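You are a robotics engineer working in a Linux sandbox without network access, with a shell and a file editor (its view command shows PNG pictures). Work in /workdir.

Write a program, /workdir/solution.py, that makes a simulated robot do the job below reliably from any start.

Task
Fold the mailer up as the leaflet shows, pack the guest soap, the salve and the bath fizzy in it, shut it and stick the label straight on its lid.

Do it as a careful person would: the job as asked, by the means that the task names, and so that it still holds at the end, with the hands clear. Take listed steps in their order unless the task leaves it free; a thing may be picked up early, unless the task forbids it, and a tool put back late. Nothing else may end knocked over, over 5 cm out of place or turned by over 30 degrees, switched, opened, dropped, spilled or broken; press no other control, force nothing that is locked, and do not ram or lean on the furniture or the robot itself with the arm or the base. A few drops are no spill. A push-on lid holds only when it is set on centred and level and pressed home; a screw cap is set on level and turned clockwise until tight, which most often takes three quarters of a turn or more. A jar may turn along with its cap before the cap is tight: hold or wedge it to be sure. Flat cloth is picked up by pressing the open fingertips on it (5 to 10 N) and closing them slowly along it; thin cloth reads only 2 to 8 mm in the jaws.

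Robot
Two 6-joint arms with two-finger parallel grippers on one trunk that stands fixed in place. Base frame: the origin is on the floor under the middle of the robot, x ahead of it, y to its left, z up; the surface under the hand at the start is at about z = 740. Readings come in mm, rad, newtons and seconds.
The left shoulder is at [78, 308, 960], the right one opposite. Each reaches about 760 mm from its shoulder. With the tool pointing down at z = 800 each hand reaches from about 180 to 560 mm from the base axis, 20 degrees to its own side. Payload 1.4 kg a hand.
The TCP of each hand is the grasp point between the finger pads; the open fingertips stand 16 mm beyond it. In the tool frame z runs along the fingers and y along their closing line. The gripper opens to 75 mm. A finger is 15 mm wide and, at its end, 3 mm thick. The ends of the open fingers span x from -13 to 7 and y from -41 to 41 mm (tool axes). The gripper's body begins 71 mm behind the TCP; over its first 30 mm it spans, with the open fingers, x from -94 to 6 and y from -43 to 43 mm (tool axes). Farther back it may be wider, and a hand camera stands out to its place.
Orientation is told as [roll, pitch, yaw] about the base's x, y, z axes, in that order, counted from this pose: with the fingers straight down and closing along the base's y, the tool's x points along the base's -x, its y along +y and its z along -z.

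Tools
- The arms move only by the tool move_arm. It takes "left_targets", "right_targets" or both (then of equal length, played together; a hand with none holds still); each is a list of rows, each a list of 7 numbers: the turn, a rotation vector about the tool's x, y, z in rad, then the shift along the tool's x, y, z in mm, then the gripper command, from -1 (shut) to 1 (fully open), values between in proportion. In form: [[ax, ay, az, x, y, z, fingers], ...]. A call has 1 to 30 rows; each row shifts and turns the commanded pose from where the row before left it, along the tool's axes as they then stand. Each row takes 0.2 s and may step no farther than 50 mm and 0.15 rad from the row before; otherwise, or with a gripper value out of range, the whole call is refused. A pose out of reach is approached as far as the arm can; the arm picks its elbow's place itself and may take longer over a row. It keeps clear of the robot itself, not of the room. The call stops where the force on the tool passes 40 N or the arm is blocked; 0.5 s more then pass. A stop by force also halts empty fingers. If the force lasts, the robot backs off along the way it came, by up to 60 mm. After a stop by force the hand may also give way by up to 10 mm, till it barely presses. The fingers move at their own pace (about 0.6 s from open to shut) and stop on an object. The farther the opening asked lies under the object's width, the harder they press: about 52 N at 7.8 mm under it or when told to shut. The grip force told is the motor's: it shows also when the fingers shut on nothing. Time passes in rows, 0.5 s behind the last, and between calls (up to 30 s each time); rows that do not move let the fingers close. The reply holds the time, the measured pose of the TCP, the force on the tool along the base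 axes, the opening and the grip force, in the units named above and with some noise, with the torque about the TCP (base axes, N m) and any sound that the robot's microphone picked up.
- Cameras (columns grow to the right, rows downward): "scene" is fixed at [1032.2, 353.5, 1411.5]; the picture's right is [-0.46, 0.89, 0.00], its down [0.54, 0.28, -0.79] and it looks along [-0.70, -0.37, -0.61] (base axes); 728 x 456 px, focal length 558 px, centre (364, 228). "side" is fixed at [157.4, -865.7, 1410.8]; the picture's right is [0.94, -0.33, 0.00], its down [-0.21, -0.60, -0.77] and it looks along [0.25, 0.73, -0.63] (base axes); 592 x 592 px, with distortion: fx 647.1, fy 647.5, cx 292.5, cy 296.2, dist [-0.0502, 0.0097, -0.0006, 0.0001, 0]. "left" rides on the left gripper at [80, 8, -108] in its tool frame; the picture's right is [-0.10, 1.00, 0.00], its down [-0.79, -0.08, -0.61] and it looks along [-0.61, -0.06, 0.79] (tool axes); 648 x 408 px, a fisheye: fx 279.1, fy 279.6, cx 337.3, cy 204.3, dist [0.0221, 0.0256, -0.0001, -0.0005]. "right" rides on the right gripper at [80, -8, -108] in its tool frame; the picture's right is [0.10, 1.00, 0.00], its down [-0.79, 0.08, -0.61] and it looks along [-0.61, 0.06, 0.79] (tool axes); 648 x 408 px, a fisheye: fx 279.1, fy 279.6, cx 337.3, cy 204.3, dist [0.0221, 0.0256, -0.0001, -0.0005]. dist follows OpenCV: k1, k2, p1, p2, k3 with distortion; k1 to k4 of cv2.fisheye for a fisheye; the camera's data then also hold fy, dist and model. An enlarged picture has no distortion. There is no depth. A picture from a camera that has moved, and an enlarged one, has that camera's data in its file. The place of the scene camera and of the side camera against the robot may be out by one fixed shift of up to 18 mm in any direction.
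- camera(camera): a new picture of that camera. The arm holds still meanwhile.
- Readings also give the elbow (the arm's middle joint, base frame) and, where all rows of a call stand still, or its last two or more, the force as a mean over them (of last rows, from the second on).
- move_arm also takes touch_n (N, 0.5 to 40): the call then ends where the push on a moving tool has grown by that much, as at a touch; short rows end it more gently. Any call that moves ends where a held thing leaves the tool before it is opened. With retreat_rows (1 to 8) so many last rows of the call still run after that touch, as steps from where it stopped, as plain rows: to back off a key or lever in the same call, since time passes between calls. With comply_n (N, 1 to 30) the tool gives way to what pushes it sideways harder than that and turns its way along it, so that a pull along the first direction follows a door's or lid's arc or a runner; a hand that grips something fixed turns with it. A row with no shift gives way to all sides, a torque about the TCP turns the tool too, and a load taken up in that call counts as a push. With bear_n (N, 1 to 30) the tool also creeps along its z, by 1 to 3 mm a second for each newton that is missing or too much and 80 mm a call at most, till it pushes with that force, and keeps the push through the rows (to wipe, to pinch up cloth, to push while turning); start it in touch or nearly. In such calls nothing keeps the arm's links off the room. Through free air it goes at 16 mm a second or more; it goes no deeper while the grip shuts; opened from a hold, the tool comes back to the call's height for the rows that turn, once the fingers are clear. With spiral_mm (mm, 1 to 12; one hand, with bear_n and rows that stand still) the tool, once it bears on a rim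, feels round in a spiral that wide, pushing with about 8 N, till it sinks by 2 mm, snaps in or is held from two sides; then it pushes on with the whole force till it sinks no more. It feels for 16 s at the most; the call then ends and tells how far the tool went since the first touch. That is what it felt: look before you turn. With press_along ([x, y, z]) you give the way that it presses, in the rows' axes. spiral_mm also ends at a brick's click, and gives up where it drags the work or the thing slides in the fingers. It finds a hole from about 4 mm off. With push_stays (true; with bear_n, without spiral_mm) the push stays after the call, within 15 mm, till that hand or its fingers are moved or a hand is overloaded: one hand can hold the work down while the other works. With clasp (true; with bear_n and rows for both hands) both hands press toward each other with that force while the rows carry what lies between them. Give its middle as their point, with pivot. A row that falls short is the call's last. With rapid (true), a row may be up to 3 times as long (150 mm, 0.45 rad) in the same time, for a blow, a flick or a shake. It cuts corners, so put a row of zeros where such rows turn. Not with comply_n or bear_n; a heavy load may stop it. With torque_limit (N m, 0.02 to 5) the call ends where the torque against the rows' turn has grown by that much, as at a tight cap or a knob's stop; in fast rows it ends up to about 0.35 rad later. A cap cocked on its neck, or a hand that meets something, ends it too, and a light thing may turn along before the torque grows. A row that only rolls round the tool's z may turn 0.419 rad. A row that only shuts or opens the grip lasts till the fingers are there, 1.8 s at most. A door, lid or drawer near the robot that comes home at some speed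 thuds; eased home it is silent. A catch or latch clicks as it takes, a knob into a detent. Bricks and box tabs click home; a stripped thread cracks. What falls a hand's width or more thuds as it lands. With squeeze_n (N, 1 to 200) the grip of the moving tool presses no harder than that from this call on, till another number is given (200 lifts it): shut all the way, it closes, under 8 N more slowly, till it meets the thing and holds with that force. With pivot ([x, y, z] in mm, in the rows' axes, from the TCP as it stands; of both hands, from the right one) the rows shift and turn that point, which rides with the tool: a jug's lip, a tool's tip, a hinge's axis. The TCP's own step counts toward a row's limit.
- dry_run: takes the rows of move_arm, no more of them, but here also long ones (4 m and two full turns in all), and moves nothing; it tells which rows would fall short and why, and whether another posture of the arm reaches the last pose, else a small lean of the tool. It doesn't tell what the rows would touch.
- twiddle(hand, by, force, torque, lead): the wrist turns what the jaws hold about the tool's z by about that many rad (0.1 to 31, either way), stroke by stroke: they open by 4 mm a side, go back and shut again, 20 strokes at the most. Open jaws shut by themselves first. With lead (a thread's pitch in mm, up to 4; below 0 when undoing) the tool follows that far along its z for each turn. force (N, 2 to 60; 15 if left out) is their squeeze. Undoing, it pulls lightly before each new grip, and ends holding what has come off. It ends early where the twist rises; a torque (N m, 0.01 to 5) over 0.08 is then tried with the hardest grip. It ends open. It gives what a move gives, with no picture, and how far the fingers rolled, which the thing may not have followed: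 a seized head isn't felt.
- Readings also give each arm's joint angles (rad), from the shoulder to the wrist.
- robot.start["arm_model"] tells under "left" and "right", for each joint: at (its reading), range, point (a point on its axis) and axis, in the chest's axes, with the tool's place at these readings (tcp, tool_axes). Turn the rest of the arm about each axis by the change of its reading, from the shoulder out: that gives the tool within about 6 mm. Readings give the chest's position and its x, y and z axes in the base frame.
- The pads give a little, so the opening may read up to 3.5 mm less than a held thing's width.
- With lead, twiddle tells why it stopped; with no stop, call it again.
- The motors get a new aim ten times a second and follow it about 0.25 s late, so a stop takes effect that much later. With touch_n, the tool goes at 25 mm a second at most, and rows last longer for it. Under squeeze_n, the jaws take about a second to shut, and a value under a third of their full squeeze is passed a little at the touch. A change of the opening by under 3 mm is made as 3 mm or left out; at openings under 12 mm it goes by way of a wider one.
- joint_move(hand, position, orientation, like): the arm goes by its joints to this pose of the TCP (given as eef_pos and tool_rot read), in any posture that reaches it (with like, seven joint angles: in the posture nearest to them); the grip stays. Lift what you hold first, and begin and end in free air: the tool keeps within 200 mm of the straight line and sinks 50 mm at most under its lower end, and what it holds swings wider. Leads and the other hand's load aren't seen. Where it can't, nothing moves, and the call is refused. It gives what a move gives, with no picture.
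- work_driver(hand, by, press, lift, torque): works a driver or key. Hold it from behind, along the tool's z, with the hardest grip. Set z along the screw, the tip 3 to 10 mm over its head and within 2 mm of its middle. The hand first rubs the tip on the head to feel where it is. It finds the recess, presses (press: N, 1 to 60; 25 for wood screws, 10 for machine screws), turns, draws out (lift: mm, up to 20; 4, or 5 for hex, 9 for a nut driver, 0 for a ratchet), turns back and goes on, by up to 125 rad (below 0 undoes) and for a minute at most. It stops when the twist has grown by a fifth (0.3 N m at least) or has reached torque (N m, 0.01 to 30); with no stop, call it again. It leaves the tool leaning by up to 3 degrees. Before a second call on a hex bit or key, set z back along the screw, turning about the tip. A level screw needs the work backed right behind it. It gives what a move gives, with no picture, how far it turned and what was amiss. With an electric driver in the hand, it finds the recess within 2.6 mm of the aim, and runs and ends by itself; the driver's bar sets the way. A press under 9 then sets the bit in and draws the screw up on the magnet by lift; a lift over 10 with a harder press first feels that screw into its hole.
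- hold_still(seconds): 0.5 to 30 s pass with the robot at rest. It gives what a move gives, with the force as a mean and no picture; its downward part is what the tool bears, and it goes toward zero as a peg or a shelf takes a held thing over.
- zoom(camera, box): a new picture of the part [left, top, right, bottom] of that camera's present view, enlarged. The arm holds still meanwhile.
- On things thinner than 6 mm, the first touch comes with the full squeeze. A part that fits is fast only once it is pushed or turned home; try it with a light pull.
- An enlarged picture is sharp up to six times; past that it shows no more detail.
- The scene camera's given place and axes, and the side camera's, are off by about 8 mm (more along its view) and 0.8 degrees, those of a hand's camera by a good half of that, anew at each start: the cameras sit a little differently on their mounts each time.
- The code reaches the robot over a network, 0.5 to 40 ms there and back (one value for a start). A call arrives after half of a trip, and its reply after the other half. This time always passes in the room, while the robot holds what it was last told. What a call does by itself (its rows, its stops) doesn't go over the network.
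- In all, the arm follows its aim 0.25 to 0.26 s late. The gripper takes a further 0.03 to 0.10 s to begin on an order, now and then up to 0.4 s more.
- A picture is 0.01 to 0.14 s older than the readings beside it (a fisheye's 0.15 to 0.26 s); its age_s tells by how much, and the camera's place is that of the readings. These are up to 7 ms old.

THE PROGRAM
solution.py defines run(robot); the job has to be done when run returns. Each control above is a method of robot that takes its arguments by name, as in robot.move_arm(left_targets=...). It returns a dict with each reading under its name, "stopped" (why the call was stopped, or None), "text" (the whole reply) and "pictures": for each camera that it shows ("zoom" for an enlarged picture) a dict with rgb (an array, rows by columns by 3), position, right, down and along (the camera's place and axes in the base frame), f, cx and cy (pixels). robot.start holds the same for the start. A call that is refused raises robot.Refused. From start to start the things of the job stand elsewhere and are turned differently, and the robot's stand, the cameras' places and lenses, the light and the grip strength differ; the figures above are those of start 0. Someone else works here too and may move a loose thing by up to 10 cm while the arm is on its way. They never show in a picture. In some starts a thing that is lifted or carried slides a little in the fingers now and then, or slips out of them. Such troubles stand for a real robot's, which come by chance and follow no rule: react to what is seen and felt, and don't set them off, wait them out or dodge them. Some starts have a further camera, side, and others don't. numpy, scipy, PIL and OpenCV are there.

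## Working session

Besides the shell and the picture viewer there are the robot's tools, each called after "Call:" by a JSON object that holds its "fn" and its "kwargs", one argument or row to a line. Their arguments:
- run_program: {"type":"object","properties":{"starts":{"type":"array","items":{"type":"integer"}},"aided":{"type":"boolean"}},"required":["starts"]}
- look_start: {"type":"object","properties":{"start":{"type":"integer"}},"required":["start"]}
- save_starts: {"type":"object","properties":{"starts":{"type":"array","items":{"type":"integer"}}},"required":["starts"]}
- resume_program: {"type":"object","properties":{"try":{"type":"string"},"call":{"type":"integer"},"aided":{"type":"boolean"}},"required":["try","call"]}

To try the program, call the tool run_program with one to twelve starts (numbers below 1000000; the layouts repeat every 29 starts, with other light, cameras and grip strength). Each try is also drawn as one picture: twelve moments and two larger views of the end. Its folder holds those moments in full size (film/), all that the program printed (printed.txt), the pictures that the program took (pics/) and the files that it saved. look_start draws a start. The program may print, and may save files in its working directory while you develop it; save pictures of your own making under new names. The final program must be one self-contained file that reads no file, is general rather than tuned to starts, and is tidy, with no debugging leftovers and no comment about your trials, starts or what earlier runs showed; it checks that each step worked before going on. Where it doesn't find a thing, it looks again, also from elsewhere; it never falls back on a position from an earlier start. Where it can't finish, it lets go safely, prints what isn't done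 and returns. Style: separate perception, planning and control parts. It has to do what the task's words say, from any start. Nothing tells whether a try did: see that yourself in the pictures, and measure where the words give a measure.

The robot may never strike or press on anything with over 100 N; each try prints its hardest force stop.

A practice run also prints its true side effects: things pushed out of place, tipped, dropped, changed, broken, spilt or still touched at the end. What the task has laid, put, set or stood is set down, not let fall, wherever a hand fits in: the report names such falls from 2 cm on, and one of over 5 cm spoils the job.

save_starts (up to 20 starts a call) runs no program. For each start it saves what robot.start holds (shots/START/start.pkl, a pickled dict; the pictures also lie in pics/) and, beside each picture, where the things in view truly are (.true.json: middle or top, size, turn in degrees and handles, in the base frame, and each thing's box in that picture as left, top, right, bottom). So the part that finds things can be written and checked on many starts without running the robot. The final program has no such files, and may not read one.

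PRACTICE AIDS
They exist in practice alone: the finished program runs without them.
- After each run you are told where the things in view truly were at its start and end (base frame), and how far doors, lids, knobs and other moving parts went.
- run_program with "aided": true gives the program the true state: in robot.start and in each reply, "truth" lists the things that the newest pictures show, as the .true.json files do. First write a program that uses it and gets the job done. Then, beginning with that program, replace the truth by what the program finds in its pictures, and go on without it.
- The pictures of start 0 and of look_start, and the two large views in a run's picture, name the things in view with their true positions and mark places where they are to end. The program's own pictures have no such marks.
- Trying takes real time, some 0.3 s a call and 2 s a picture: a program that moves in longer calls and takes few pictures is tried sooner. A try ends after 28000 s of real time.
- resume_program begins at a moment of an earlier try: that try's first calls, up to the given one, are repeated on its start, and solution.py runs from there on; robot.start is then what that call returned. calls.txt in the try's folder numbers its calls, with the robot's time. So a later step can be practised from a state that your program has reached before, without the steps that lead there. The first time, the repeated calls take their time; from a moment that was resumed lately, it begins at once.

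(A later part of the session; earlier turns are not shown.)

```bash
cd /workdir && sed -n '/^class Silhouette/,/^def /p' src/3[02]*.py; cat > tmp/d4.py <<'E'
from vw import *
ims=[]
for d in sorted(glob.glob('runs/119_start*')):
    O=observations(d); done=set()
    for n,xs in O.items():
        tag=xs[0]['tag']
        if tag in('swing_lid_down','roll_tuck_in') and tag not in done:
            done.add(tag)
            V=decode(xs); B,A=true_state(V); v=V['right']; out=[]
            for t in (145,44):
                fit=MailerFit(V,v.box,v.angles|{'tuck':t,'lid':A['lid']},()); fit.cover(False); s=fit.silhouette.score(fit.body(fit.x))
                out.append([s]+[Silhouette([w],("teal","wood")).score(fit.body(fit.x)) for w in V.values()])
            print(d[5:],tag,round(A['tuck']),np.subtract(*out).round(),list(V))
            if tag=='swing_lid_down' and len(ims)<4: ims+=[V['scene'].rgb*1.3,V['right'].rgb*1.3]
montage(ims,2,500)
E
./py tmp/d4.py
```

```text
class Silhouette:
    """Tells how well a body, given as rims, covers what has its colours in some pictures."""

    def __init__(self, views, colours):
        self.views = [(view, view.evidence(*colours)) for view in views]

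    def covered(self, rims):
        points, ends = np.vstack(rims), np.cumsum([len(points) for points in rims])[:-1]
        for view, evidence in self.views:
            mask = np.zeros(evidence.shape, np.uint8)
            for pixels in np.split(np.round(16 * view.pixels(points)).astype(np.int32), ends):
                cv2.fillPoly(mask, [pixels], 1, shift=4)
            yield evidence[mask.view(bool)]

    def score(self, rims):
        return sum(values.sum() for values in self.covered(rims))

    def share(self, rims):
        """How much of what the body covers, but for what hides it, has its colours."""
        values = np.concatenate(list(self.covered(rims)))
        return (values > 0).sum() / max(np.count_nonzero(values), len(values) / 3, 100)


DISC = arc(0, 0, 24, 0, 345, 24)
LABEL = [rim(rectangle(30, 45), 0)]
# For each thing: its colours and those round it, its rims, and the steps by which it may be `moved`.
LOOKS = {"guest soap": (("pink cream white pale grey", "wood"), [rim(rectangle(35, 24), z) for z in range(0, 25, 3)], (8, 8, 8)),
         "salve": (("white pale grey", "wood"), [rim(DISC, 22)], (8, 8, 0)),
         "bath fizzy": (("green", "wood"), [rim(DISC, z) for z in range(1, 23, 3)], (8, 8, 0)),
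         "label": (("white", "wood pale grey black"), LABEL, (8, 8, 8)),
         "loose label": (("white pale", "wood teal"), LABEL, (6, 6, 6))}


def fit_thing(views, name, guess, turns=(0,)):
119_start189 roll_tuck_in 43 [-37762. -32787.   -464.  -6422.   1911.] ['scene', 'right', 'left', 'side']
119_start189 swing_lid_down 144 [-410. -294.  140.  317. -573.] ['scene', 'right', 'left', 'side']
119_start191 roll_tuck_in 44 [-30281. -23377.   -597.  -6417.    110.] ['scene', 'right', 'left', 'side']
119_start191 swing_lid_down 143 [-1097.  -975.  -116.   -13.     7.] ['scene', 'right', 'left', 'side']
119_start193 roll_tuck_in 44 [-8875. -2325.  -352. -6583.   385.] ['scene', 'right', 'left', 'side']
119_start193 swing_lid_down 143 [3166. 2838. -247.  102.  473.] ['scene', 'right', 'left', 'side']
119_start196 roll_tuck_in 44 [-7804.  -204.  -366. -6460.  -774.] ['scene', 'right', 'left', 'side']
119_start196 swing_lid_down 143 [ 910.  495. -107.  110.  412.] ['scene', 'right', 'left', 'side']
119_start198 roll_tuck_in 44 [-41251.    -36.   -375.  -7180. -33660.] ['scene', 'right', 'left', 'side']
119_start198 swing_lid_down 145 [6325.   51.  166.  158. 5950.] ['scene', 'right', 'left', 'side']
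119_start201 roll_tuck_in 43 [-6292.   310.  -365. -6300.    63.] ['scene', 'right', 'left', 'side']
119_start201 swing_lid_down 144 [  19.   -1. -157.  177.    0.] ['scene', 'right', 'left', 'side']
119_start205 roll_tuck_in 44 [-11073.   -101.   -389.  -6223.  -4360.] ['scene', 'right', 'left', 'side']
119_start205 swing_lid_down 145 [2821.   79. -177.  113. 2806.] ['scene', 'right', 'left', 'side']
119_start208 roll_tuck_in 44 [-32608. -26007.   -126.  -5941.   -534.] ['scene', 'right', 'left', 'side']
119_start208 swing_lid_down 145 [ -877. -1261.     0.   -12.   396.] ['scene', 'right', 'left', 'side']
119_start213 roll_tuck_in 43 [-7647. -1820.  -334. -5493.     0.] ['scene', 'right', 'left', 'side']
119_start213 swing_lid_down 48 [-5873. -5323.  -481.   -69.     0.] ['scene', 'right', 'left', 'side']
119_start232 roll_tuck_in 43 [-23992. -17788.   -274.  -5850.    -80.] ['scene', 'right', 'left', 'side']
119_start232 swing_lid_down 143 [2904. 2663. -367.  160.  448.] ['scene', 'right', 'left', 'side']
119_start234 roll_tuck_in 44 [-10320.      0.   -193.  -5460.  -4667.] ['scene', 'right', 'left', 'side']
119_start234 swing_lid_down 145 [7816.  100. -309.   94. 7931.] ['scene', 'right', 'left', 'side']
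119_start236 roll_tuck_in 44 [-7819.  -165.  -208. -5888. -1558.] ['scene', 'right', 'left', 'side']
119_start236 swing_lid_down 144 [1080.  617.  137.  -69.  395.] ['scene', 'right', 'left', 'side']
```

View /workdir/tmp/m.png

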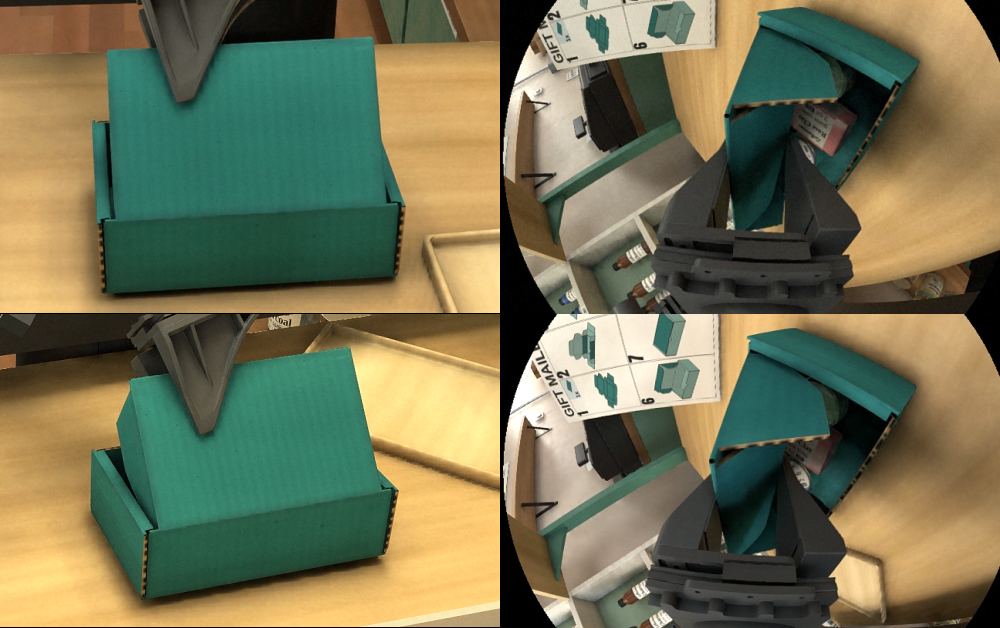

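```bash
cd /workdir && ls runs/*/views.pkl | wc -l; cat > tmp/d5.py <<'E'
from vw import *
ims=[]; seen=set()
for d in sorted(glob.glob('runs/11*_start*/views.pkl'))[::-1]:
    d=d[:-10]; l=int(d.split('start')[1])%29
    if l in seen: continue
    O=observations(d)
    for n,xs in O.items():
        if xs[0]['tag']=='roll_tuck_in':
            seen.add(l); V=decode(xs); v=V['left']; e=v.evidence('teal','wood'); im=np.clip(v.rgb,0,255).astype(np.uint8).copy(); im[e>0]=im[e>0]//2+np.array([100,0,100],np.uint8)
            cv2.polylines(im,[np.round(16*v.pixels(apply(v.box@panel_frames(v.angles)['tuck'],rim(PANELS['tuck'].outline,1.5)))).astype(np.int32)],True,(255,255,0),2,cv2.LINE_AA,4)
            ims.append(im); break
print(sorted(seen)); montage(ims,5,280)
E
./py tmp/d5.py
```

```text
233
[0, 1, 2, 3, 4, 5, 7, 10, 15, 17, 19, 20, 21, 22, 23, 24, 25, 26, 27, 28]
```

View /workdir/tmp/m.png

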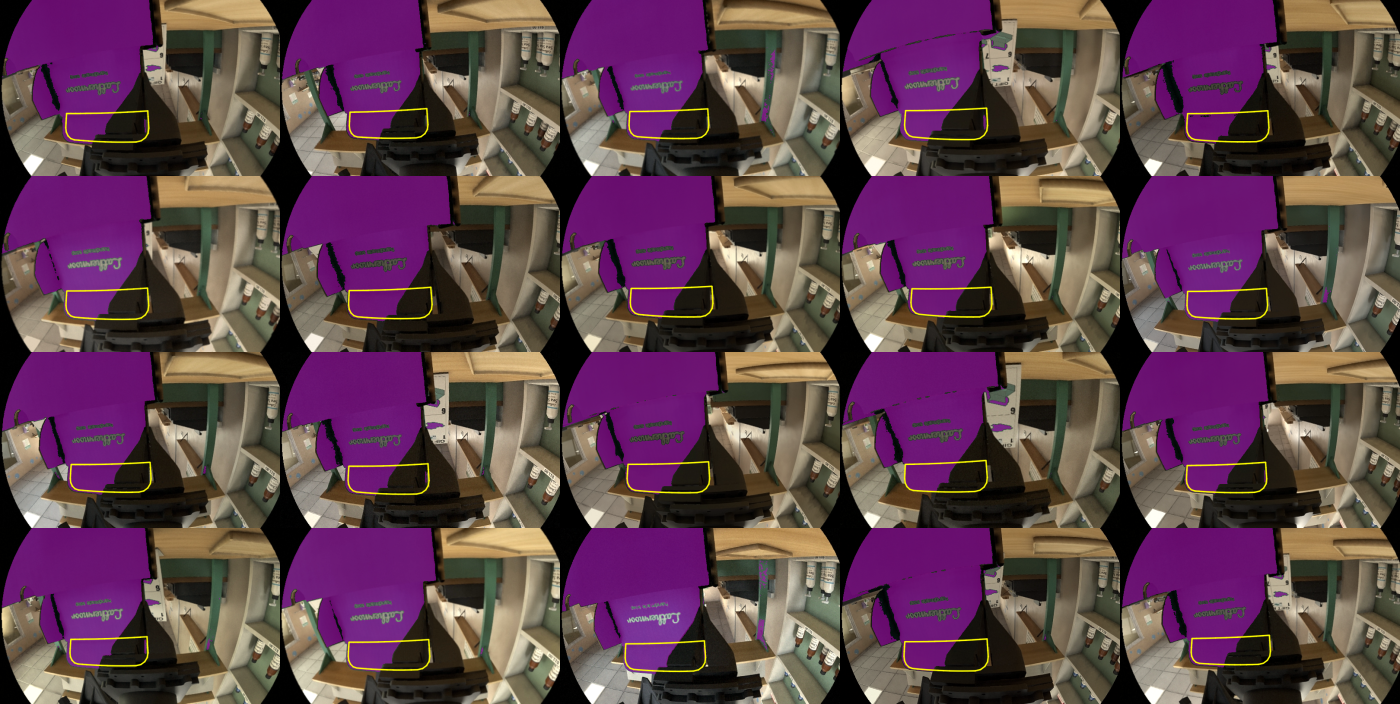

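```bash
cd /workdir && cat > tmp/e.py <<'E'
from rep import *
rep('src/45_folds.py','''def straddling_tuck(lid, tuck, opening, lean):
    """The front finger is on the tuck, the other one behind the lid."""''','''def straddling_tuck(lid, tuck, radius, opening, lean):
    """The front finger is on the tuck, `radius` from its crease, the other one behind the lid."""''',
'apply(frame, (36, 265, 0))','apply(frame, (36, 223 + radius, 0))',
'(0, 44, 50, -28), (2, 70, 60, -24), (3, 100, 60, -18), (3, 125, 55, -10), (3, 150, 35, -7))]',
'(0, 44, 38, 50, -28), (2, 70, 37, 60, -24), (3, 100, 37, 60, -18), (3, 125, 40, 55, -10), (3, 150, 42, 35, -7))]')
rep('src/34_folded.py','''    return max(states, key=merit)
''','''    return max(states, key=merit)


def tuck_stands_up(view, box, angles):
    """Whether a picture from before the box shows the tuck over the open lid."""
    outline = apply(box @ panel_frames(angles | {"tuck": 44})["tuck"], rim(PANELS["tuck"].outline, CARD / 2, 25))
    return Silhouette([view], ("teal", "wood")).share([outline]) > 0.7
''')
rep('src/60_job.py','''        self.angles["tuck"] = 75
        if self.held_off("right", -DOWN) > 8:''','''        if tuck_stands_up(self.look("left"), self.box, self.angles):
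            self.go("right", roll[::-1])
            raise Failure("the finger has slipped off the tuck")
        self.angles["tuck"] = 75
        if self.held_off("right", -DOWN) > 8:''')
E
PYTHONPATH=. python tmp/e.py; ./lg.sh 119 232 stick_label | cut -c1-170;  sed -n '/def stick_label/,$p' src/60_job.py; sed -n '/^LABEL_SPOT/,$p' src/47_pack.py
```

```text
===== stick_label call 586
    find_label {'label': '352,-524,-121'}
    find_label {'label': '352,-524,-122'}
    plan_label ((21.17286950480296), (24, -30, 0), (48, -30, 0))
    plan_label (22.0, (48, -10, 0), (30, -10, 0))
    plan_label (22.0, (30, 20, 180), (42, 20, 180))
    sight_thing 1.5,-0.0,-0.2
#600 peel_label R(460,-59,84) F(-1,-1,0) g0.3 | off -3,1,-1
#601 peel_label R(456,-60,160) F(1,1,-4) g0.3 | off -3,1,-1
#607   observe fetch_label right 379,-46,-89 moved 0,0,0  ERR 2.6,-1.0,0.8 trim -2,-4,9
    fit loose label 0.0,12.4,-4.5,0.0
#616 stick_label R(15,1,128) F(3,-1,2) g0.3 | off -2,1,-1
#617 stick_label R(17,-38,76) F(6,-1,6) g0.3 | off -2,0,-1
#619 stick_label L(19,30,61) F(0,0,7) g0.0 | off -2,0,-2
#620 stick_label R(17,-72,69) F(-5,2,-3) g12.2 | off -2,0,-2
#621 stick_label R(36,-72,99) F(-5,1,-4) g12.2 | off -2,0,-2
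#624 stick_label L(20,-28,72) F(0,0,-3) g0.0 | off -2,0,-2
#625 stick_label L(21,-28,112) F(0,0,-4) g0.0 | off -2,0,-2
===== check_label call 627
#633   observe check_label right 377,-46,-90 moved 0,-2,-1  ERR 2.2,-2.1,0.9 trim 1,2,-4
    fit loose label 3.0,-7.5,3.0,0.0
===== end call 637
FINISHED
    def stick_label(self):
        stroke = self.fetch_label()
        self.go("right", stroke[:2])
        self.go("right", stroke[2:], 30)
        self.approach("left", dab(30)[0].but((0, 0, 30)))
        self.go("left", dab(30)[:2])
        self.go("right", leave_label(stroke[-1]), 20)
        self.withdraw("right", (20, 0, 30))
        self.rest("right")
        self.go("left", dab(30)[2:] + dab(13) + dab(-9) + dab(-31))
        self.withdraw("left", (0, 0, 40))
        self.rest("left")

    def check_label(self):
        spot = apply(self.box, LABEL_SPOT[:3, 3])
        self.travel({"right": viewing_pose(self.room, "right", spot, self.obstacles("right"), 170)})
        self.observe("right")
        seen = fit_thing([self.look("right")], "loose label", self.box @ LABEL_SPOT)
        self.rest("right")
        require(seen is not None and (np.abs(place_of(inverse(self.box @ LABEL_SPOT) @ seen)) < (20, 10, 6)).all(),
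                "the label isn't straight on the lid")


SIDE_CREASES = {hand: [f"{hand} outer", f"{hand} top", f"{hand} inner"] for hand in HANDS}
PARTS = {   # the steps of each part of the job, and the creases that a mishap in it can leave at any angle
    "bring the mailer within reach": ([Job.place_blank], []),
    "raise its front and back walls": ([Job.raise_walls], ["front", "back", "right flap"]),
    "fold its ears and right side": ([Job.fold_right_ears, Job.fold_left_ears, Job.fold_right_side],
                                     ["front", "back", *SIDE_CREASES["right"]]),
    "fold its left side": ([Job.fold_left_side], SIDE_CREASES["left"]),
    "pack the goods": ([Job.pack], ["lid"]),
    "fold the lid's flaps": ([Job.fold_flaps, Job.fold_tuck], ["lid", "left flap", "right flap"]),
    "shut the lid": ([Job.shut_lid, Job.press_lid_home], ["lid", "tuck"]),
    "stick the label on": ([Job.stick_label], []),
    "get the label straight": ([Job.check_label], []),
}


def run(robot):
    job, undone = Job(robot), list(PARTS)
    try:
        job.work_through([Job.survey, Job.explore], [], 1)
        for part, (steps, creases) in PARTS.items():
            job.work_through(steps, creases)
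            undone.remove(part)
        print("Done.")
    except Failure as trouble:
        print(f"Stopped because {trouble}. Not done: {', '.join(undone)}.")
LABEL_SPOT = pose((21, 1, 60))


def holding_label(tilt, slant, heading):
    """Fingers round the near end of a label that lies at the origin; they bend that end up by `tilt`."""
    spot = np.array([slant / 4, -33, 0])
    flat = Waypoint(spot, heading, (0, -90))
    return flat.but(pose=turn_about((0, -22, 0), RIGHTWARD, -tilt) @ turn_about(spot, -DOWN, slant) @ flat.pose)


def hanging_label(hold):
    """The frame of the held label, which droops a little, in that of the fingertips."""
    return moved(inverse(holding_label(6, *hold[1:]).pose), 0, 0, 0, -6.5, -14)


def label_balls(hold):
    """Balls round the held label's free end, in the frame of the fingertips."""
    return [(*apply(hanging_label(hold), (x, 40, 0)), 10) for x in (-25, 0, 25)]


def label_aim(slip):
    """Where to aim a label that has slid in the fingers; a slip within the measuring error counts less."""
    change = place_of(slip)
    return moved(LABEL_SPOT, *change * np.clip((change / (14, 14, 7)) ** 2, (0.3, 0.6, 0), 1))


def plan_label(room, label, box):
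    """The room (mm) that the right arm has, and its holds on the label at the feeder and on the lid."""
    def room_to_take(hold):
        return min(room.margin("right", label @ step.pose) for step in take_label(hold)[:4])

    def room_to_lay(hold):
        stroke = placed(LABEL_SPOT, leave_label(lay_label(hold)[-1]))[1:]
        over_lid = box_distance(finger_edges(stroke[0].pose, stroke[0].opening), 0, (98, 57, 60)).min()
        return min(14 + 3 * over_lid, *(room.margin("right", box @ step.pose) for step in stroke))

    def best_hold(room_to, turn):
        return max((min(22, room_to((tilt, *turn))) - tilt / 4, (tilt, *turn)) for tilt in range(24, 55, 6))

    options = [(best_hold(room_to_take, turn), best_hold(room_to_lay, turn))
               for turn in itertools.product(range(-40, 41, 10), (0, 180))]
    (first, take), (second, lay) = max(options, key=lambda holds: holds[0][0] + holds[1][0] - abs(holds[0][1][1]) / 20)
    return min(first + take[0] / 4, second + lay[0] / 4), take, lay


def take_label(hold):
    """One finger goes well under the label's free end, and the hand rises clear of the feeder before it shuts."""
    pinch, opening = holding_label(*hold).but((0, 4, 2)), 27 / cosd(hold[0])
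    around = pinch.but((0, opening / 2 * sind(hold[0]) - 34, 0) - pinch.pose[:3, 3] * (0, 1, 1), opening=opening)
    return [around.but((0, -35, 4)), around, around.but((0, 0, 7)), pinch.but(opening=22), pinch, pinch,
            pinch.but((0, 0, 25)), pinch.but((0, -5, 75))]


def lay_label(hold):
    """The hanging label's far end meets the lid first, and the rest is rolled down from there."""
    pinch = holding_label(*hold)
    origin = pinch.but(-pinch.pose[:3, 3] * (0, 1, 1))
    stroke = [origin.but((-1, 47 - 77.5 * cosd(slope), 77.5 * sind(slope))) for slope in np.linspace(hold[0] + 16, 9, 6)]
    return [stroke[0].but((0, 0, 25)), *stroke]


def leave_label(pinch):
    apart = pinch.but(opening=12)
    return [apart, apart, apart.but((0, -32, 0))]


def dab(y):
    """The left hand's fingertips press the label down at one spot."""
    touch = Waypoint(apply(LABEL_SPOT, (0, y, 0)) * (-1, 1, 1), -10, (44, 16)).against(DOWN)
    return [touch.but((0, 0, 10)), touch.but(force=10 * DOWN), touch.but(force=10 * DOWN), touch.but((0, 0, 10))]


def nudge():
    """A push on the end of the front wall turns the shut box a little."""
    touch = Waypoint((85, -62, 30), 0, (10, -20))
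    return [touch.but(shift) for shift in ((0, -20, 60), (0, -15, 0), (0, 25, 0), (0, -10, 0), (0, -20, 60))]
```

```bash
cd /workdir && cat > tmp/d6.py <<'E'
from vw import *
import re,os
for d in sorted(glob.glob('runs/11[2-9]_start*/views.pkl')):
    d=d[:-10]; log=open(d+'/log.txt').read()
    if 'check_label' not in log or '===== stick_label' not in log: continue
    part=log[log.index('===== stick_label'):log.index('===== check_label')]
    holds=re.findall(r'plan_label .*?(\(-?\d+, -?\d+, \d+\)), (\(-?\d+, -?\d+, \d+\))',part)[-3]
    trims=re.findall(r'observe fetch_label (\w)\w+ .*?trim (\S+)',part); fits=re.findall(r'fit loose label (\S+)',log)
    last=None; held=None
    with open(d+'/views.pkl','rb') as f:
        while True:
            try: x=pickle.load(f)
            except EOFError: break
            names=[t['name'] for t in x['truth']]
            if 'mailer' in names and any(n.endswith('label') for n in names):
                if x['tag']=='check_label': last=x
                if x['tag']=='fetch_label': held=x
    def rel(x):
        T={t['name']:t for t in x['truth']}; m=T['mailer']; l=[t for n,t in T.items() if n.endswith('label')][0]
        p=place_of(inverse(on_table(*m['centre'][:2],m['yaw']))@on_table(*l['centre'][:2],l['yaw'])); p[2]=(p[2]+45)%90-45; return np.r_[p,l['centre'][2]-740]
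    print(d[5:].replace('_start',' '),holds[1].replace(' ',''),'fit',fits[-2][:-4],'held',rel(held),'END',rel(last)[:3]-(21,1,0),*[a+b for a,b in trims])
E
./py tmp/d6.py
```

```text
112 126 (36,-20,0) fit -3.0,-6.8,-1.5 held [ 20.2  22.    0.  129. ] END [1.1 2.2 1. ] l-0,-3,1
112 20 (36,0,0) fit 1.5,-3.8,-3.4 held [ 19.8  23.1   0.  124. ] END [1.8 3.2 1. ] l-3,-1,6
112 21 (30,10,180) fit -3.0,0.0,-3.0 held [ 17.9  18.9   0.  121. ] END [-3.7 -1.3  0. ] l3,0,-7
112 22 (36,-10,0) fit 3.0,-1.5,0.0 held [ 23.4  22.6   0.  125. ] END [-0.  -1.4  0. ] l1,1,10
112 23 (36,-10,0) fit 3.0,-0.8,-1.5 held [ 17.7  18.3   1.  122. ] END [ 0.  -3.6  1. ] l-0,0,3
112 24 (36,30,180) fit 1.1,2.2,-1.1 held [ 20.8  24.6   0.  123. ] END [ 0.1 -0.5  0. ] l-1,-2,4
112 27 (36,0,0) fit 3.0,-5.3,-3.0 held [ 19.3  17.7   1.  130. ] END [ 2.  -2.4  2. ] r-3,-1,-1
113 152 (30,10,180) fit 2.2,6.0,-2.3 held [ 20.9  23.5   0.  113. ] END [0.2 3.  0. ] l-1,0,3
113 49 (30,-10,0) fit -21.0,21.4,-41.3 held [ 18.   18.2   0.  122. ] END [-2.5 13.7  1. ]
113 50 (30,10,180) fit -1.5,6.0,-1.1 held [ 19.7  20.4   1.  120. ] END [-1.6 -1.   1. ] l2,-0,-5
113 51 (24,-20,0) fit 0.0,-4.9,-3.0 held [ 18.3  11.2   0.  119. ] END [-0.6  1.9  0. ] l-4,-0,6
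113 53 (36,30,180) fit -1.1,-0.0,-3.0 held [ 18.6  21.8   0.  119. ] END [-0.9 -0.   1. ] l-3,1,6
113 54 (36,30,180) fit 3.0,7.5,-1.1 held [ 20.1  29.7   0.  119. ] END [-1.5  5.7  0. ] r-1,0,3
113 55 (36,-10,0) fit -5.2,10.5,3.8 held [ 14.7  24.8   6.  118. ] END [-2.9 -2.1  5. ] r0,-1,3
113 56 (36,0,0) fit -0.4,-9.0,-2.3 held [ 18.7  20.4   0.  128. ] END [ 4.  -0.4  0. ]
113 86 (30,20,180) fit 12.0,-0.8,-0.0 held [ 20.4  20.1   0.  126. ] END [-7.5  0.9  0. ] r-1,-1,3 l3,0,10
116 110 (30,20,180) fit 0.8,-5.6,-1.5, held [ 23.7  14.6  -1.  123. ] END [ 0.1 -0.8  0. ] l3,-1,-4
116 112 (36,30,180) fit 7.1,1.9,-1.5 held [ 27.2  22.6   0.  123. ] END [ 4.1 -0.3  0. ] r-1,0,3
116 113 (30,10,180) fit 3.0,-3.0,-0.4 held [ 20.3  15.3   0.  126. ] END [-1.1 -2.8  0. ] l0,0,5
116 114 (24,0,0) fit 9.0,-6.8,-2.3 held [ 22.9  10.1   0.  123. ] END [ 0.6 -0.9 -1. ] l1,-0,7
116 115 (30,-20,0) fit 5.2,-1.5,-2.3 held [ 22.1  16.8  -1.  122. ] END [ 1.1 -0.3  0. ] l-2,0,3
116 141 (30,10,180) fit 4.9,-3.0,-1.5 held [ 23.   15.2   0.  128. ] END [ 1.  -2.9  0. ]
116 144 (36,0,0) fit -0.4,-0.8,-1.5 held [ 20.1  18.1   1.  120. ] END [ 3.3 -4.3  1. ]
116 78 (36,-10,0) fit -0.7,-1.1,-2.6 held [ 16.8  22.9   0.  121. ] END [-0.3  5.1  1. ] l-2,2,3
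116 79 (30,20,180) fit -2.2,3.0,-1.5 held [ 20.2  24.7   0.  118. ] END [1.9 5.3 1. ] l0,-1,-4
116 80 (36,-10,0) fit 3.4,-9.0,-2.3 held [ 23.8  21.2   0.  129. ] END [3.2 4.2 0. ] l0,-2,3
116 81 (30,20,180) fit 11.3,-8.6,-2.3 held [ 24.2  16.2  -1.  125. ] END [-6.7  1.5  0. ] l2,-1,10
116 82 (36,30,180) fit 0.4,0.0,-1.5 held [ 19.6  21.7   1.  127. ] END [-2.  -2.3  1. ] r1,2,4 l3,1,-5
118 155 (36,-20,0) fit 0.8,-1.9,-1.1, held [ 19.  21.   0. 131.] END [ 0. -1.  0.]
118 160 (36,-20,0) fit 3.0,-1.5,-2.2 held [ 21.  19.   0. 125.] END [ 2. -2.  1.]
118 162 (30,10,180) fit 3.0,-1.5,-3.4 held [ 22.6  13.3  -1.  123. ] END [-0.1 -3.7 -1. ] l3,-2,-6
118 164 (36,-20,0) fit 0.0,-0.7,-1.9, held [ 22.  23.   0. 126.] END [3. 0. 0.]
118 167 (36,-10,0) fit 2.2,-0.8,-1.5 held [ 24.  21.   1. 126.] END [ 3. -3.  1.]
118 169 (36,30,180) fit -1.9,-4.9,-2.3, held [ 18.   18.2  -1.  131. ] END [-2.3 -5.  -1. ] r0,3,3 l2,0,-3
118 171 (36,-10,0) fit 0.0,0.0,-1.5 held [ 19.3  20.7   1.  126. ] END [ 0.1 -3.3  1. ] l-2,-1,5
118 172 (36,0,0) fit -4.1,-5.6,-1.5 held [ 16.3  19.6   0.  121. ] END [-1.  -0.3  0. ] l-3,-1,5
118 203 (36,-20,0) fit 7.5,-3.8,-3.0, held [ 22.3  20.8  -1.  129. ] END [-0.   0.1  0. ] r1,-0,3 l1,-1,7
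118 207 (36,-20,0) fit -2.6,-3.4,-2.6 held [ 20.8  17.5  -1.  121. ] END [3.9 1.2 0. ] r-1,-2,4
119 189 (42,20,180) fit -1.9,0.4,-1.9, held [ 20.1  19.    1.  127. ] END [-1.4 -6.1  0. ] l2,-0,-7
119 191 (30,10,180) fit -0.0,-2.2,-1.9 held [ 21.1  12.9   0.  116. ] END [ 0.4 -1.1  0. ]
119 193 (36,-20,0) fit 0.0,0.0,-2.6 held [ 22.  24.   0. 126.] END [2. 2. 0.] r0,-1,3
119 196 (36,-10,0) fit -2.2,-6.0,-3.0 held [ 24.8  23.1   0.  126. ] END [1.1 1.2 1. ] l0,-4,2
119 198 (30,20,180) fit 3.0,4.5,-2.3 held [ 18.9  17.1   0.  124. ] END [-2.2 -4.   0. ] l1,6,-2
119 201 (36,0,0) fit 0.8,-0.8,-2.3, held [ 18.7  20.4   0.  127. ] END [ 3.  -1.4  0. ]
119 205 (36,-10,0) fit -1.5,-2.2,-1.5 held [ 21.1  23.2   0.  125. ] END [ 3.2 -0.1  1. ]
119 208 (36,0,0) fit 1.5,-1.1,-2.3 held [ 17.7  26.    1.  120. ] END [-1.1  2.7  1. ]
119 232 (48,-30,0) fit 0.0,12.4,-4.5 held [ 20.  31.   1. 129.] END [ 3.1 -7.6  4. ] r-2,-4,9
119 234 (36,-10,0) fit 4.5,-1.9,-2.6 held [ 24.4  19.3   0.  125. ] END [ 3.9 -2.7  1. ]
119 236 (36,-20,0) fit -4.9,-3.0,-3.0 held [ 19.9  21.2   0.  121. ] END [2.7 3.5 0. ] l-1,-3,0
```

```bash
cd /workdir && cat > tmp/e.py <<'E'
from rep import *
rep('src/47_pack.py','''    return moved(inverse(holding_label(6, *hold[1:]).pose), 0, 0, 0, -6.5, -14)''','''    return moved(inverse(holding_label(6, *hold[1:]).pose), 0, 0, 0, -6.5, -14)''',
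'''    change = place_of(slip)
    return moved(LABEL_SPOT, *change * np.clip((change / (14, 14, 7)) ** 2, (0.3, 0.6, 0), 1))''',
'''    change = place_of(slip) - (0, 0, DROOP_SKEW)
    return moved(LABEL_SPOT, *change * np.clip((change / (18, 16, 4)) ** 2, (0.3, 0.6, 0), 1))''',
'''LABEL_SPOT = pose((21, 1, 60))
''','''LABEL_SPOT = pose((21, 1, 60))
DROOP_SKEW = 2.2    # degrees by which a drooping label looks turned from its left side
''',
'''    def best_hold(room_to, turn):
        return max((min(22, room_to((tilt, *turn))) - tilt / 4, (tilt, *turn)) for tilt in range(24, 55, 6))

    options = [(best_hold(room_to_take, turn), best_hold(room_to_lay, turn))''',
'''    def best_hold(room_to, turn, steepest):
        return max((min(22, room_to((tilt, *turn))) - tilt / 4, (tilt, *turn)) for tilt in range(24, steepest + 1, 6))

    options = [(best_hold(room_to_take, turn, 54), best_hold(room_to_lay, turn, 42))''')
E
PYTHONPATH=. python tmp/e.py; python build.py >/dev/null; cp tmp/solution_117.py solution.py; cat > tmp/d7.py <<'E'
from vw import *
for f in sorted(glob.glob('runs/119_start*/ck_stick_label.pkl')):
    j=ck(f); box=j.box; out=[]
    for k in range(5):
        space,*holds=plan_label(j.room,j.label,box)
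        if space>16: out.append((round(space),holds)); break
        turned={h:plan_label(j.room,j.label,moved(box,0,10,15*SIDE[h]))[0] for h in HANDS}; h=max(turned,key=turned.get); out.append((round(space),holds))
        if space>min(16,turned[h]-2): break
        box=moved(box,0,10,15*SIDE[h])
    print(f[5:17],*out)
E
time ./py tmp/d7.py
```

```text
119_start189 (16, [(30, -20, 0), (36, -20, 0)]) (22, [(24, 10, 180), (42, 10, 180)])
119_start191 (-25, [(36, 10, 180), (24, 10, 180)]) (12, [(36, 10, 180), (36, 10, 180)]) (22, [(24, 0, 180), (36, 0, 180)])
119_start193 (22, [(24, -20, 0), (36, -20, 0)])
119_start196 (22, [(24, -10, 0), (36, -10, 0)])
119_start198 (3, [(24, 30, 180), (30, 30, 180)]) (22, [(30, 20, 180), (36, 20, 180)])
119_start201 (22, [(30, 0, 0), (36, 0, 0)])
119_start205 (22, [(24, -10, 0), (36, -10, 0)])
119_start208 (22, [(24, 0, 0), (36, 0, 0)])
119_start232 (20, [(24, -30, 0), (42, -30, 0)])
119_start234 (22, [(24, -10, 0), (36, -10, 0)])
119_start236 (21, [(24, -20, 0), (36, -20, 0)])
real	0m4.268s
user	0m4.210s
sys	0m0.123s
```

```bash
cd /workdir && sed -i 's/(18, 16, 4)/(18, 16, 5)/' src/47_pack.py && cat > exp/f4.py <<'E'

def run(robot):
    global straddling_tuck
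    job=begin(robot); H=int(robot.start['pictures']['scene']['rgb'][::7,::7].sum())
    _roll=Job.roll_tuck_in; _st=straddling_tuck
    def roll_tuck_in(job):
        global straddling_tuck
        Job.roll_tuck_in=_roll; say('INJECTED tuck')
        straddling_tuck=lambda l,t,r,o,n:_st(l,t,r+(16 if t<130 else 0),o,n)
        try: _roll(job)
        finally: straddling_tuck=_st
    if H%3==0: Job.roll_tuck_in=roll_tuck_in
    spy('tuck_stands_up',lambda r,v,box,a:(r,round(Silhouette([v],("teal","wood")).share([apply(box@panel_frames(a|{"tuck":44})["tuck"],rim(PANELS["tuck"].outline,1.5,25))]),2)))
    steps(job)
E
python build.py exp/f4.py
```

```text
(no output)
```

Call:
{"fn": "run_program", "kwargs": {
  "starts": [213,241,244,245,246,248,250,252,253,255,257,260],
  "aided": true
}}

```text
start 213: the program ran to its end; ended at 908 s after 630 calls; force stops 0; side effects: none; picture: runs/120_start213/film.png
truly, at the start (base frame, mm): mailer middle [268.0, -75.0, 741.0], turned -61.0 degrees; guest soap middle [346.0, 281.0, 757.0], turned 123.0 degrees; mailer inside top [271.0, -73.0, 743.0], turned -61.0 degrees; salve middle [423.0, 288.0, 756.0], turned 115.0 degrees; bath fizzy middle [430.0, 369.0, 756.0], turned -60.0 degrees; label middle [373.0, -353.0, 815.0], turned -110.0 degrees; gift order tray middle [393.0, 309.0, 747.0], turned 120.0 degrees; mailer left lid wing middle [365.0, 102.0, 741.0], turned to 0.0 degrees (shut 90.0, open 0.0); mailer left back ear middle [284.0, 70.0, 741.0], turned to 0.0 degrees (shut 90.0, open 0.0); mailer front wall middle [193.0, -116.0, 741.0], turned to 0.0 degrees (shut 90.0, open 0.0); mailer back wall middle [343.0, -34.0, 741.0], turned to -0.0 degrees (shut 90.0, open 0.0);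 mailer left outer wall middle [206.0, 36.0, 741.0], turned to -0.0 degrees (shut 90.0, open 0.0); mailer right outer wall middle [329.0, -187.0, 741.0], turned to -0.0 degrees (shut 90.0, open 0.0); mailer left front ear middle [136.0, -11.0, 741.0], turned to -0.0 degrees (shut 90.0, open 0.0); mailer right front ear middle [252.0, -221.0, 741.0], turned to -0.0 degrees (shut 90.0, open 0.0); mailer left inner wall middle [175.0, 93.0, 741.0], turned to 0.0 degrees (shut 90.0, open 0.0)
truly, at the end (base frame, mm): mailer middle [383.0, -21.0, 741.0], turned -106.0 degrees; guest soap middle [391.0, -25.0, 755.0], turned 164.0 degrees; mailer inside top [387.0, -22.0, 743.0], turned -106.0 degrees; salve middle [405.0, 31.0, 754.0], turned 22.0 degrees; bath fizzy middle [375.0, -74.0, 754.0], turned -165.0 degrees; label middle [373.0, -353.0, 815.0], turned -110.0 degrees; label feeder middle [409.0, -366.0, 777.0], turned -110.0 degrees; gift order tray middle [393.0, 309.0, 747.0], turned 120.0 degrees; mailer right lid wing middle [355.0, -104.0, 813.0], turned to 89.5 degrees (shut 90.0, open 0.0); mailer right wall top middle [356.0, -112.0, 800.0], turned to 80.5 degrees (shut 90.0, open 0.0); mailer left lid wing middle [404.0, 62.0, 813.0], turned to 94.6 degrees (shut 90.0, open 0.0); mailer left wall top middle [410.0, 71.0, 800.0], turned to 81.2 degrees (shut 90.0, open 0.0); mailer right outer wall middle [355.0, -115.0, 771.0], turned to 89.6 degrees (shut 90.0, open 0.0); mailer tuck flap middle [334.0, -6.0, 881.0], turned to -19.9 degrees (shut 90.0, open 0.0); mailer right inner wall middle [357.0, -109.0, 772.0], turned to 98.7 degrees (shut 90.0, open 0.0); mailer right front ear middle [326.0, -103.0, 769.0], turned to 89.5 degrees (shut 90.0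, open 0.0)
truly, parts that move: mailer left lid wing turns from 90 (shut) to 0 (open) degrees: 0 at the start, 0 to 165 on the way, 94.6 at the end; mailer left back ear turns from 90 (shut) to 0 (open) degrees: 0 at the start, 0 to 125.3 on the way, 89.5 at the end; mailer front wall turns from 90 (shut) to 0 (open) degrees: 0 at the start, 0 to 97.3 on the way, 89.9 at the end; mailer back wall turns from 90 (shut) to 0 (open) degrees: -0 at the start, -0 to 91.3 on the way, 91.3 at the end; mailer left outer wall turns from 90 (shut) to 0 (open) degrees: -0 at the start, -7.7 to 90.4 on the way, 89.6 at the end; mailer right outer wall turns from 90 (shut) to 0 (open) degrees: -0 at the start, -3.9 to 90.4 on the way, 89.6 at the end; mailer left front ear turns from 90 (shut) to 0 (open) degrees: -0 at the start, -0.1 to 140.8 on the way, 89.5 at the end; mailer right front ear turns from 90 (shut) to 0 (open) degrees: -0 at the start, -0 to 155.7 on the way, 89.5 at the end

start 241: the program ran to its end; ended at 945 s after 658 calls; force stops 0; side effects: none; picture: runs/120_start241/film.png
truly, at the start (base frame, mm): mailer middle [259.0, -78.0, 741.0], turned -107.0 degrees; guest soap middle [397.0, 395.0, 757.0], turned 7.0 degrees; mailer inside top [263.0, -79.0, 743.0], turned -107.0 degrees; salve middle [369.0, 323.0, 756.0], turned -1.0 degrees; bath fizzy middle [438.0, 281.0, 756.0], turned -176.0 degrees; label middle [341.0, -442.0, 815.0], turned -103.0 degrees; mailer left inner wall middle [317.0, 105.0, 741.0], turned to 0.0 degrees (shut 90.0, open 0.0); mailer left wall top middle [307.0, 75.0, 741.0], turned to 0.0 degrees (shut 90.0, open 0.0); gift order tray middle [401.0, 340.0, 747.0], turned 4.0 degrees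; mailer left outer wall middle [298.0, 44.0, 741.0], turned to -0.0 degrees (shut 90.0, open 0.0); mailer front wall middle [178.0, -52.0, 741.0], turned to 0.0 degrees (shut 90.0, open 0.0); mailer back wall middle [341.0, -104.0, 741.0], turned to -0.0 degrees (shut 90.0, open 0.0); mailer left front ear middle [215.0, 62.0, 741.0], turned to -0.0 degrees (shut 90.0, open 0.0); mailer right outer wall middle [221.0, -199.0, 741.0], turned to -0.0 degrees (shut 90.0, open 0.0); mailer left back ear middle [375.0, 11.0, 741.0], turned to 0.0 degrees (shut 90.0, open 0.0); mailer right front ear middle [143.0, -167.0, 741.0], turned to -0.0 degrees (shut 90.0, open 0.0)
truly, at the end (base frame, mm): mailer middle [407.0, 2.0, 741.0], turned -80.0 degrees; mailer inside top [411.0, 3.0, 743.0], turned -80.0 degrees; label middle [412.0, -20.0, 799.0], turned -81.0 degrees; label feeder middle [378.0, -450.0, 777.0], turned -103.0 degrees; gift order tray middle [401.0, 340.0, 747.0], turned 4.0 degrees; mailer left wall top middle [391.0, 96.0, 800.0], turned to 81.3 degrees (shut 90.0, open 0.0); mailer right wall top middle [423.0, -92.0, 800.0], turned to 81.1 degrees (shut 90.0, open 0.0); mailer left outer wall middle [390.0, 99.0, 771.0], turned to 89.6 degrees (shut 90.0, open 0.0); mailer left inner wall middle [392.0, 92.0, 772.0], turned to 97.9 degrees (shut 90.0, open 0.0); mailer left lid wing middle [393.0, 88.0, 776.0], turned to 89.0 degrees (shut 90.0, open 0.0); mailer left back ear middle [422.0, 101.0, 769.0], turned to 89.5 degrees (shut 90.0, open 0.0); mailer right outer wall middle [423.0, -95.0, 771.0], turned to 89.6 degrees (shut 90.0, open 0.0); mailer right inner wall middle [422.0, -88.0, 772.0], turned to 98.1 degrees (shut 90.0, open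 0.0); mailer right lid wing middle [421.0, -83.0, 776.0], turned to 91.3 degrees (shut 90.0, open 0.0); body lotion bottle middle [267.0, 614.0, 842.0], turned 1.0 degrees; mailer right back ear middle [453.0, -87.0, 769.0], turned to 89.5 degrees (shut 90.0, open 0.0)
truly, parts that move: mailer left inner wall turns from 90 (shut) to 0 (open) degrees: 0 at the start, -1.2 to 108.9 on the way, 97.9 at the end; mailer left wall top turns from 90 (shut) to 0 (open) degrees: 0 at the start, -1.8 to 99.2 on the way, 81.3 at the end; mailer left outer wall turns from 90 (shut) to 0 (open) degrees: -0 at the start, -5.1 to 90.4 on the way, 89.6 at the end; mailer front wall turns from 90 (shut) to 0 (open) degrees: 0 at the start, 0 to 97.1 on the way, 89.1 at the end; mailer back wall turns from 90 (shut) to 0 (open) degrees: -0 at the start, -0 to 91.3 on the way, 91.3 at the end; mailer left front ear turns from 90 (shut) to 0 (open) degrees: -0 at the start, -0 to 147.1 on the way, 89.5 at the end; mailer right outer wall turns from 90 (shut) to 0 (open) degrees: -0 at the start, -7.1 to 90.4 on the way, 89.6 at the end; mailer left back ear turns from 90 (shut) to 0 (open) degrees: 0 at the start, 0 to 125.4 on the way, 89.5 at the end

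start 244: the program ran to its end; ended at 940 s after 625 calls; force stops 0; side effects: none; picture: runs/120_start244/film.png
truly, at the start (base frame, mm): mailer middle [384.0, -6.0, 741.0], turned -85.0 degrees; guest soap middle [316.0, 333.0, 757.0], turned 109.0 degrees; mailer inside top [388.0, -5.0, 743.0], turned -85.0 degrees; salve middle [393.0, 321.0, 756.0], turned 101.0 degrees; bath fizzy middle [419.0, 397.0, 756.0], turned -74.0 degrees; label middle [420.0, -360.0, 815.0], turned -58.0 degrees; mailer left inner wall middle [367.0, 185.0, 741.0], turned to 0.0 degrees (shut 90.0, open 0.0); mailer left wall top middle [370.0, 154.0, 741.0], turned to 0.0 degrees (shut 90.0, open 0.0); mailer left outer wall middle [373.0, 121.0, 741.0], turned to -0.0 degrees (shut 90.0, open 0.0); mailer left front ear middle [289.0, 106.0, 741.0], turned to -0.0 degrees (shut 90.0, open 0.0); gift order tray middle [369.0, 348.0, 747.0], turned 106.0 degrees; mailer left back ear middle [457.0, 121.0, 741.0], turned to 0.0 degrees (shut 90.0, open 0.0); label feeder middle [452.0, -340.0, 777.0], turned -58.0 degrees; mailer front wall middle [299.0, -13.0, 741.0], turned to 0.0 degrees (shut 90.0, open 0.0); mailer left lid wing middle [544.0, 117.0, 741.0], turned to 0.0 degrees (shut 90.0, open 0.0); mailer back wall middle [469.0, 2.0, 741.0], turned to -0.0 degrees (shut 90.0, open 0.0)
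truly, at the end (base frame, mm): mailer middle [393.0, -5.0, 741.0], turned -86.0 degrees; label middle [394.0, -26.0, 799.0], turned -86.0 degrees; gift order tray middle [369.0, 348.0, 747.0], turned 106.0 degrees; label feeder middle [452.0, -340.0, 777.0], turned -58.0 degrees; mailer left wall top middle [386.0, 90.0, 800.0], turned to 80.4 degrees (shut 90.0, open 0.0); mailer right wall top middle [400.0, -100.0, 800.0], turned to 81.4 degrees (shut 90.0, open 0.0); mailer left front ear middle [354.0, 87.0, 770.0], turned to 89.5 degrees (shut 90.0, open 0.0); mailer left outer wall middle [386.0, 93.0, 771.0], turned to 89.6 degrees (shut 90.0, open 0.0); mailer left inner wall middle [386.0, 86.0, 772.0], turned to 98.7 degrees (shut 90.0, open 0.0); mailer left lid wing middle [387.0, 82.0, 776.0], turned to 89.0 degrees (shut 90.0, open 0.0); mailer right outer wall middle [400.0, -103.0, 771.0], turned to 89.6 degrees (shut 90.0, open 0.0); mailer right inner wall middle [400.0, -96.0, 772.0], turned to 97.8 degrees (shut 90.0, open 0.0); mailer right lid wing middle [400.0, -92.0, 776.0], turned to 90.1 degrees (shut 90.0, open 0.0); mailer front wall middle [336.0, -9.0, 770.0], turned to 89.2 degrees (shut 90.0, open 0.0); mailer lid middle [393.0, -5.0, 797.0], turned to 91.2 degrees (shut 90.0, open 0.0); mailer tuck flap middle [339.0, -9.0, 769.0], turned to 88.4 degrees (shut 90.0, open 0.0)
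truly, parts that move: mailer left inner wall turns from 90 (shut) to 0 (open) degrees: 0 at the start, -1.5 to 110 on the way, 98.7 at the end; mailer left wall top turns from 90 (shut) to 0 (open) degrees: 0 at the start, -2.1 to 99.2 on the way, 80.4 at the end; mailer left outer wall turns from 90 (shut) to 0 (open) degrees: -0 at the start, -6.1 to 90.4 on the way, 89.6 at the end; mailer left front ear turns from 90 (shut) to 0 (open) degrees: -0 at the start, -1 to 140 on the way, 89.5 at the end; mailer left back ear turns from 90 (shut) to 0 (open) degrees: 0 at the start, 0 to 125.4 on the way, 89.5 at the end; mailer front wall turns from 90 (shut) to 0 (open) degrees: 0 at the start, 0 to 98.2 on the way, 89.2 at the end; mailer left lid wing turns from 90 (shut) to 0 (open) degrees: 0 at the start, 0 to 166.7 on the way, 89 at the end; mailer back wall turns from 90 (shut) to 0 (open) degrees: -0 at the start, -0 to 91.3 on the way, 91.2 at the end

start 245: the program ran to its end; ended at 1042 s after 680 calls; force stops 0; side effects: none; picture: runs/120_start245/film.png
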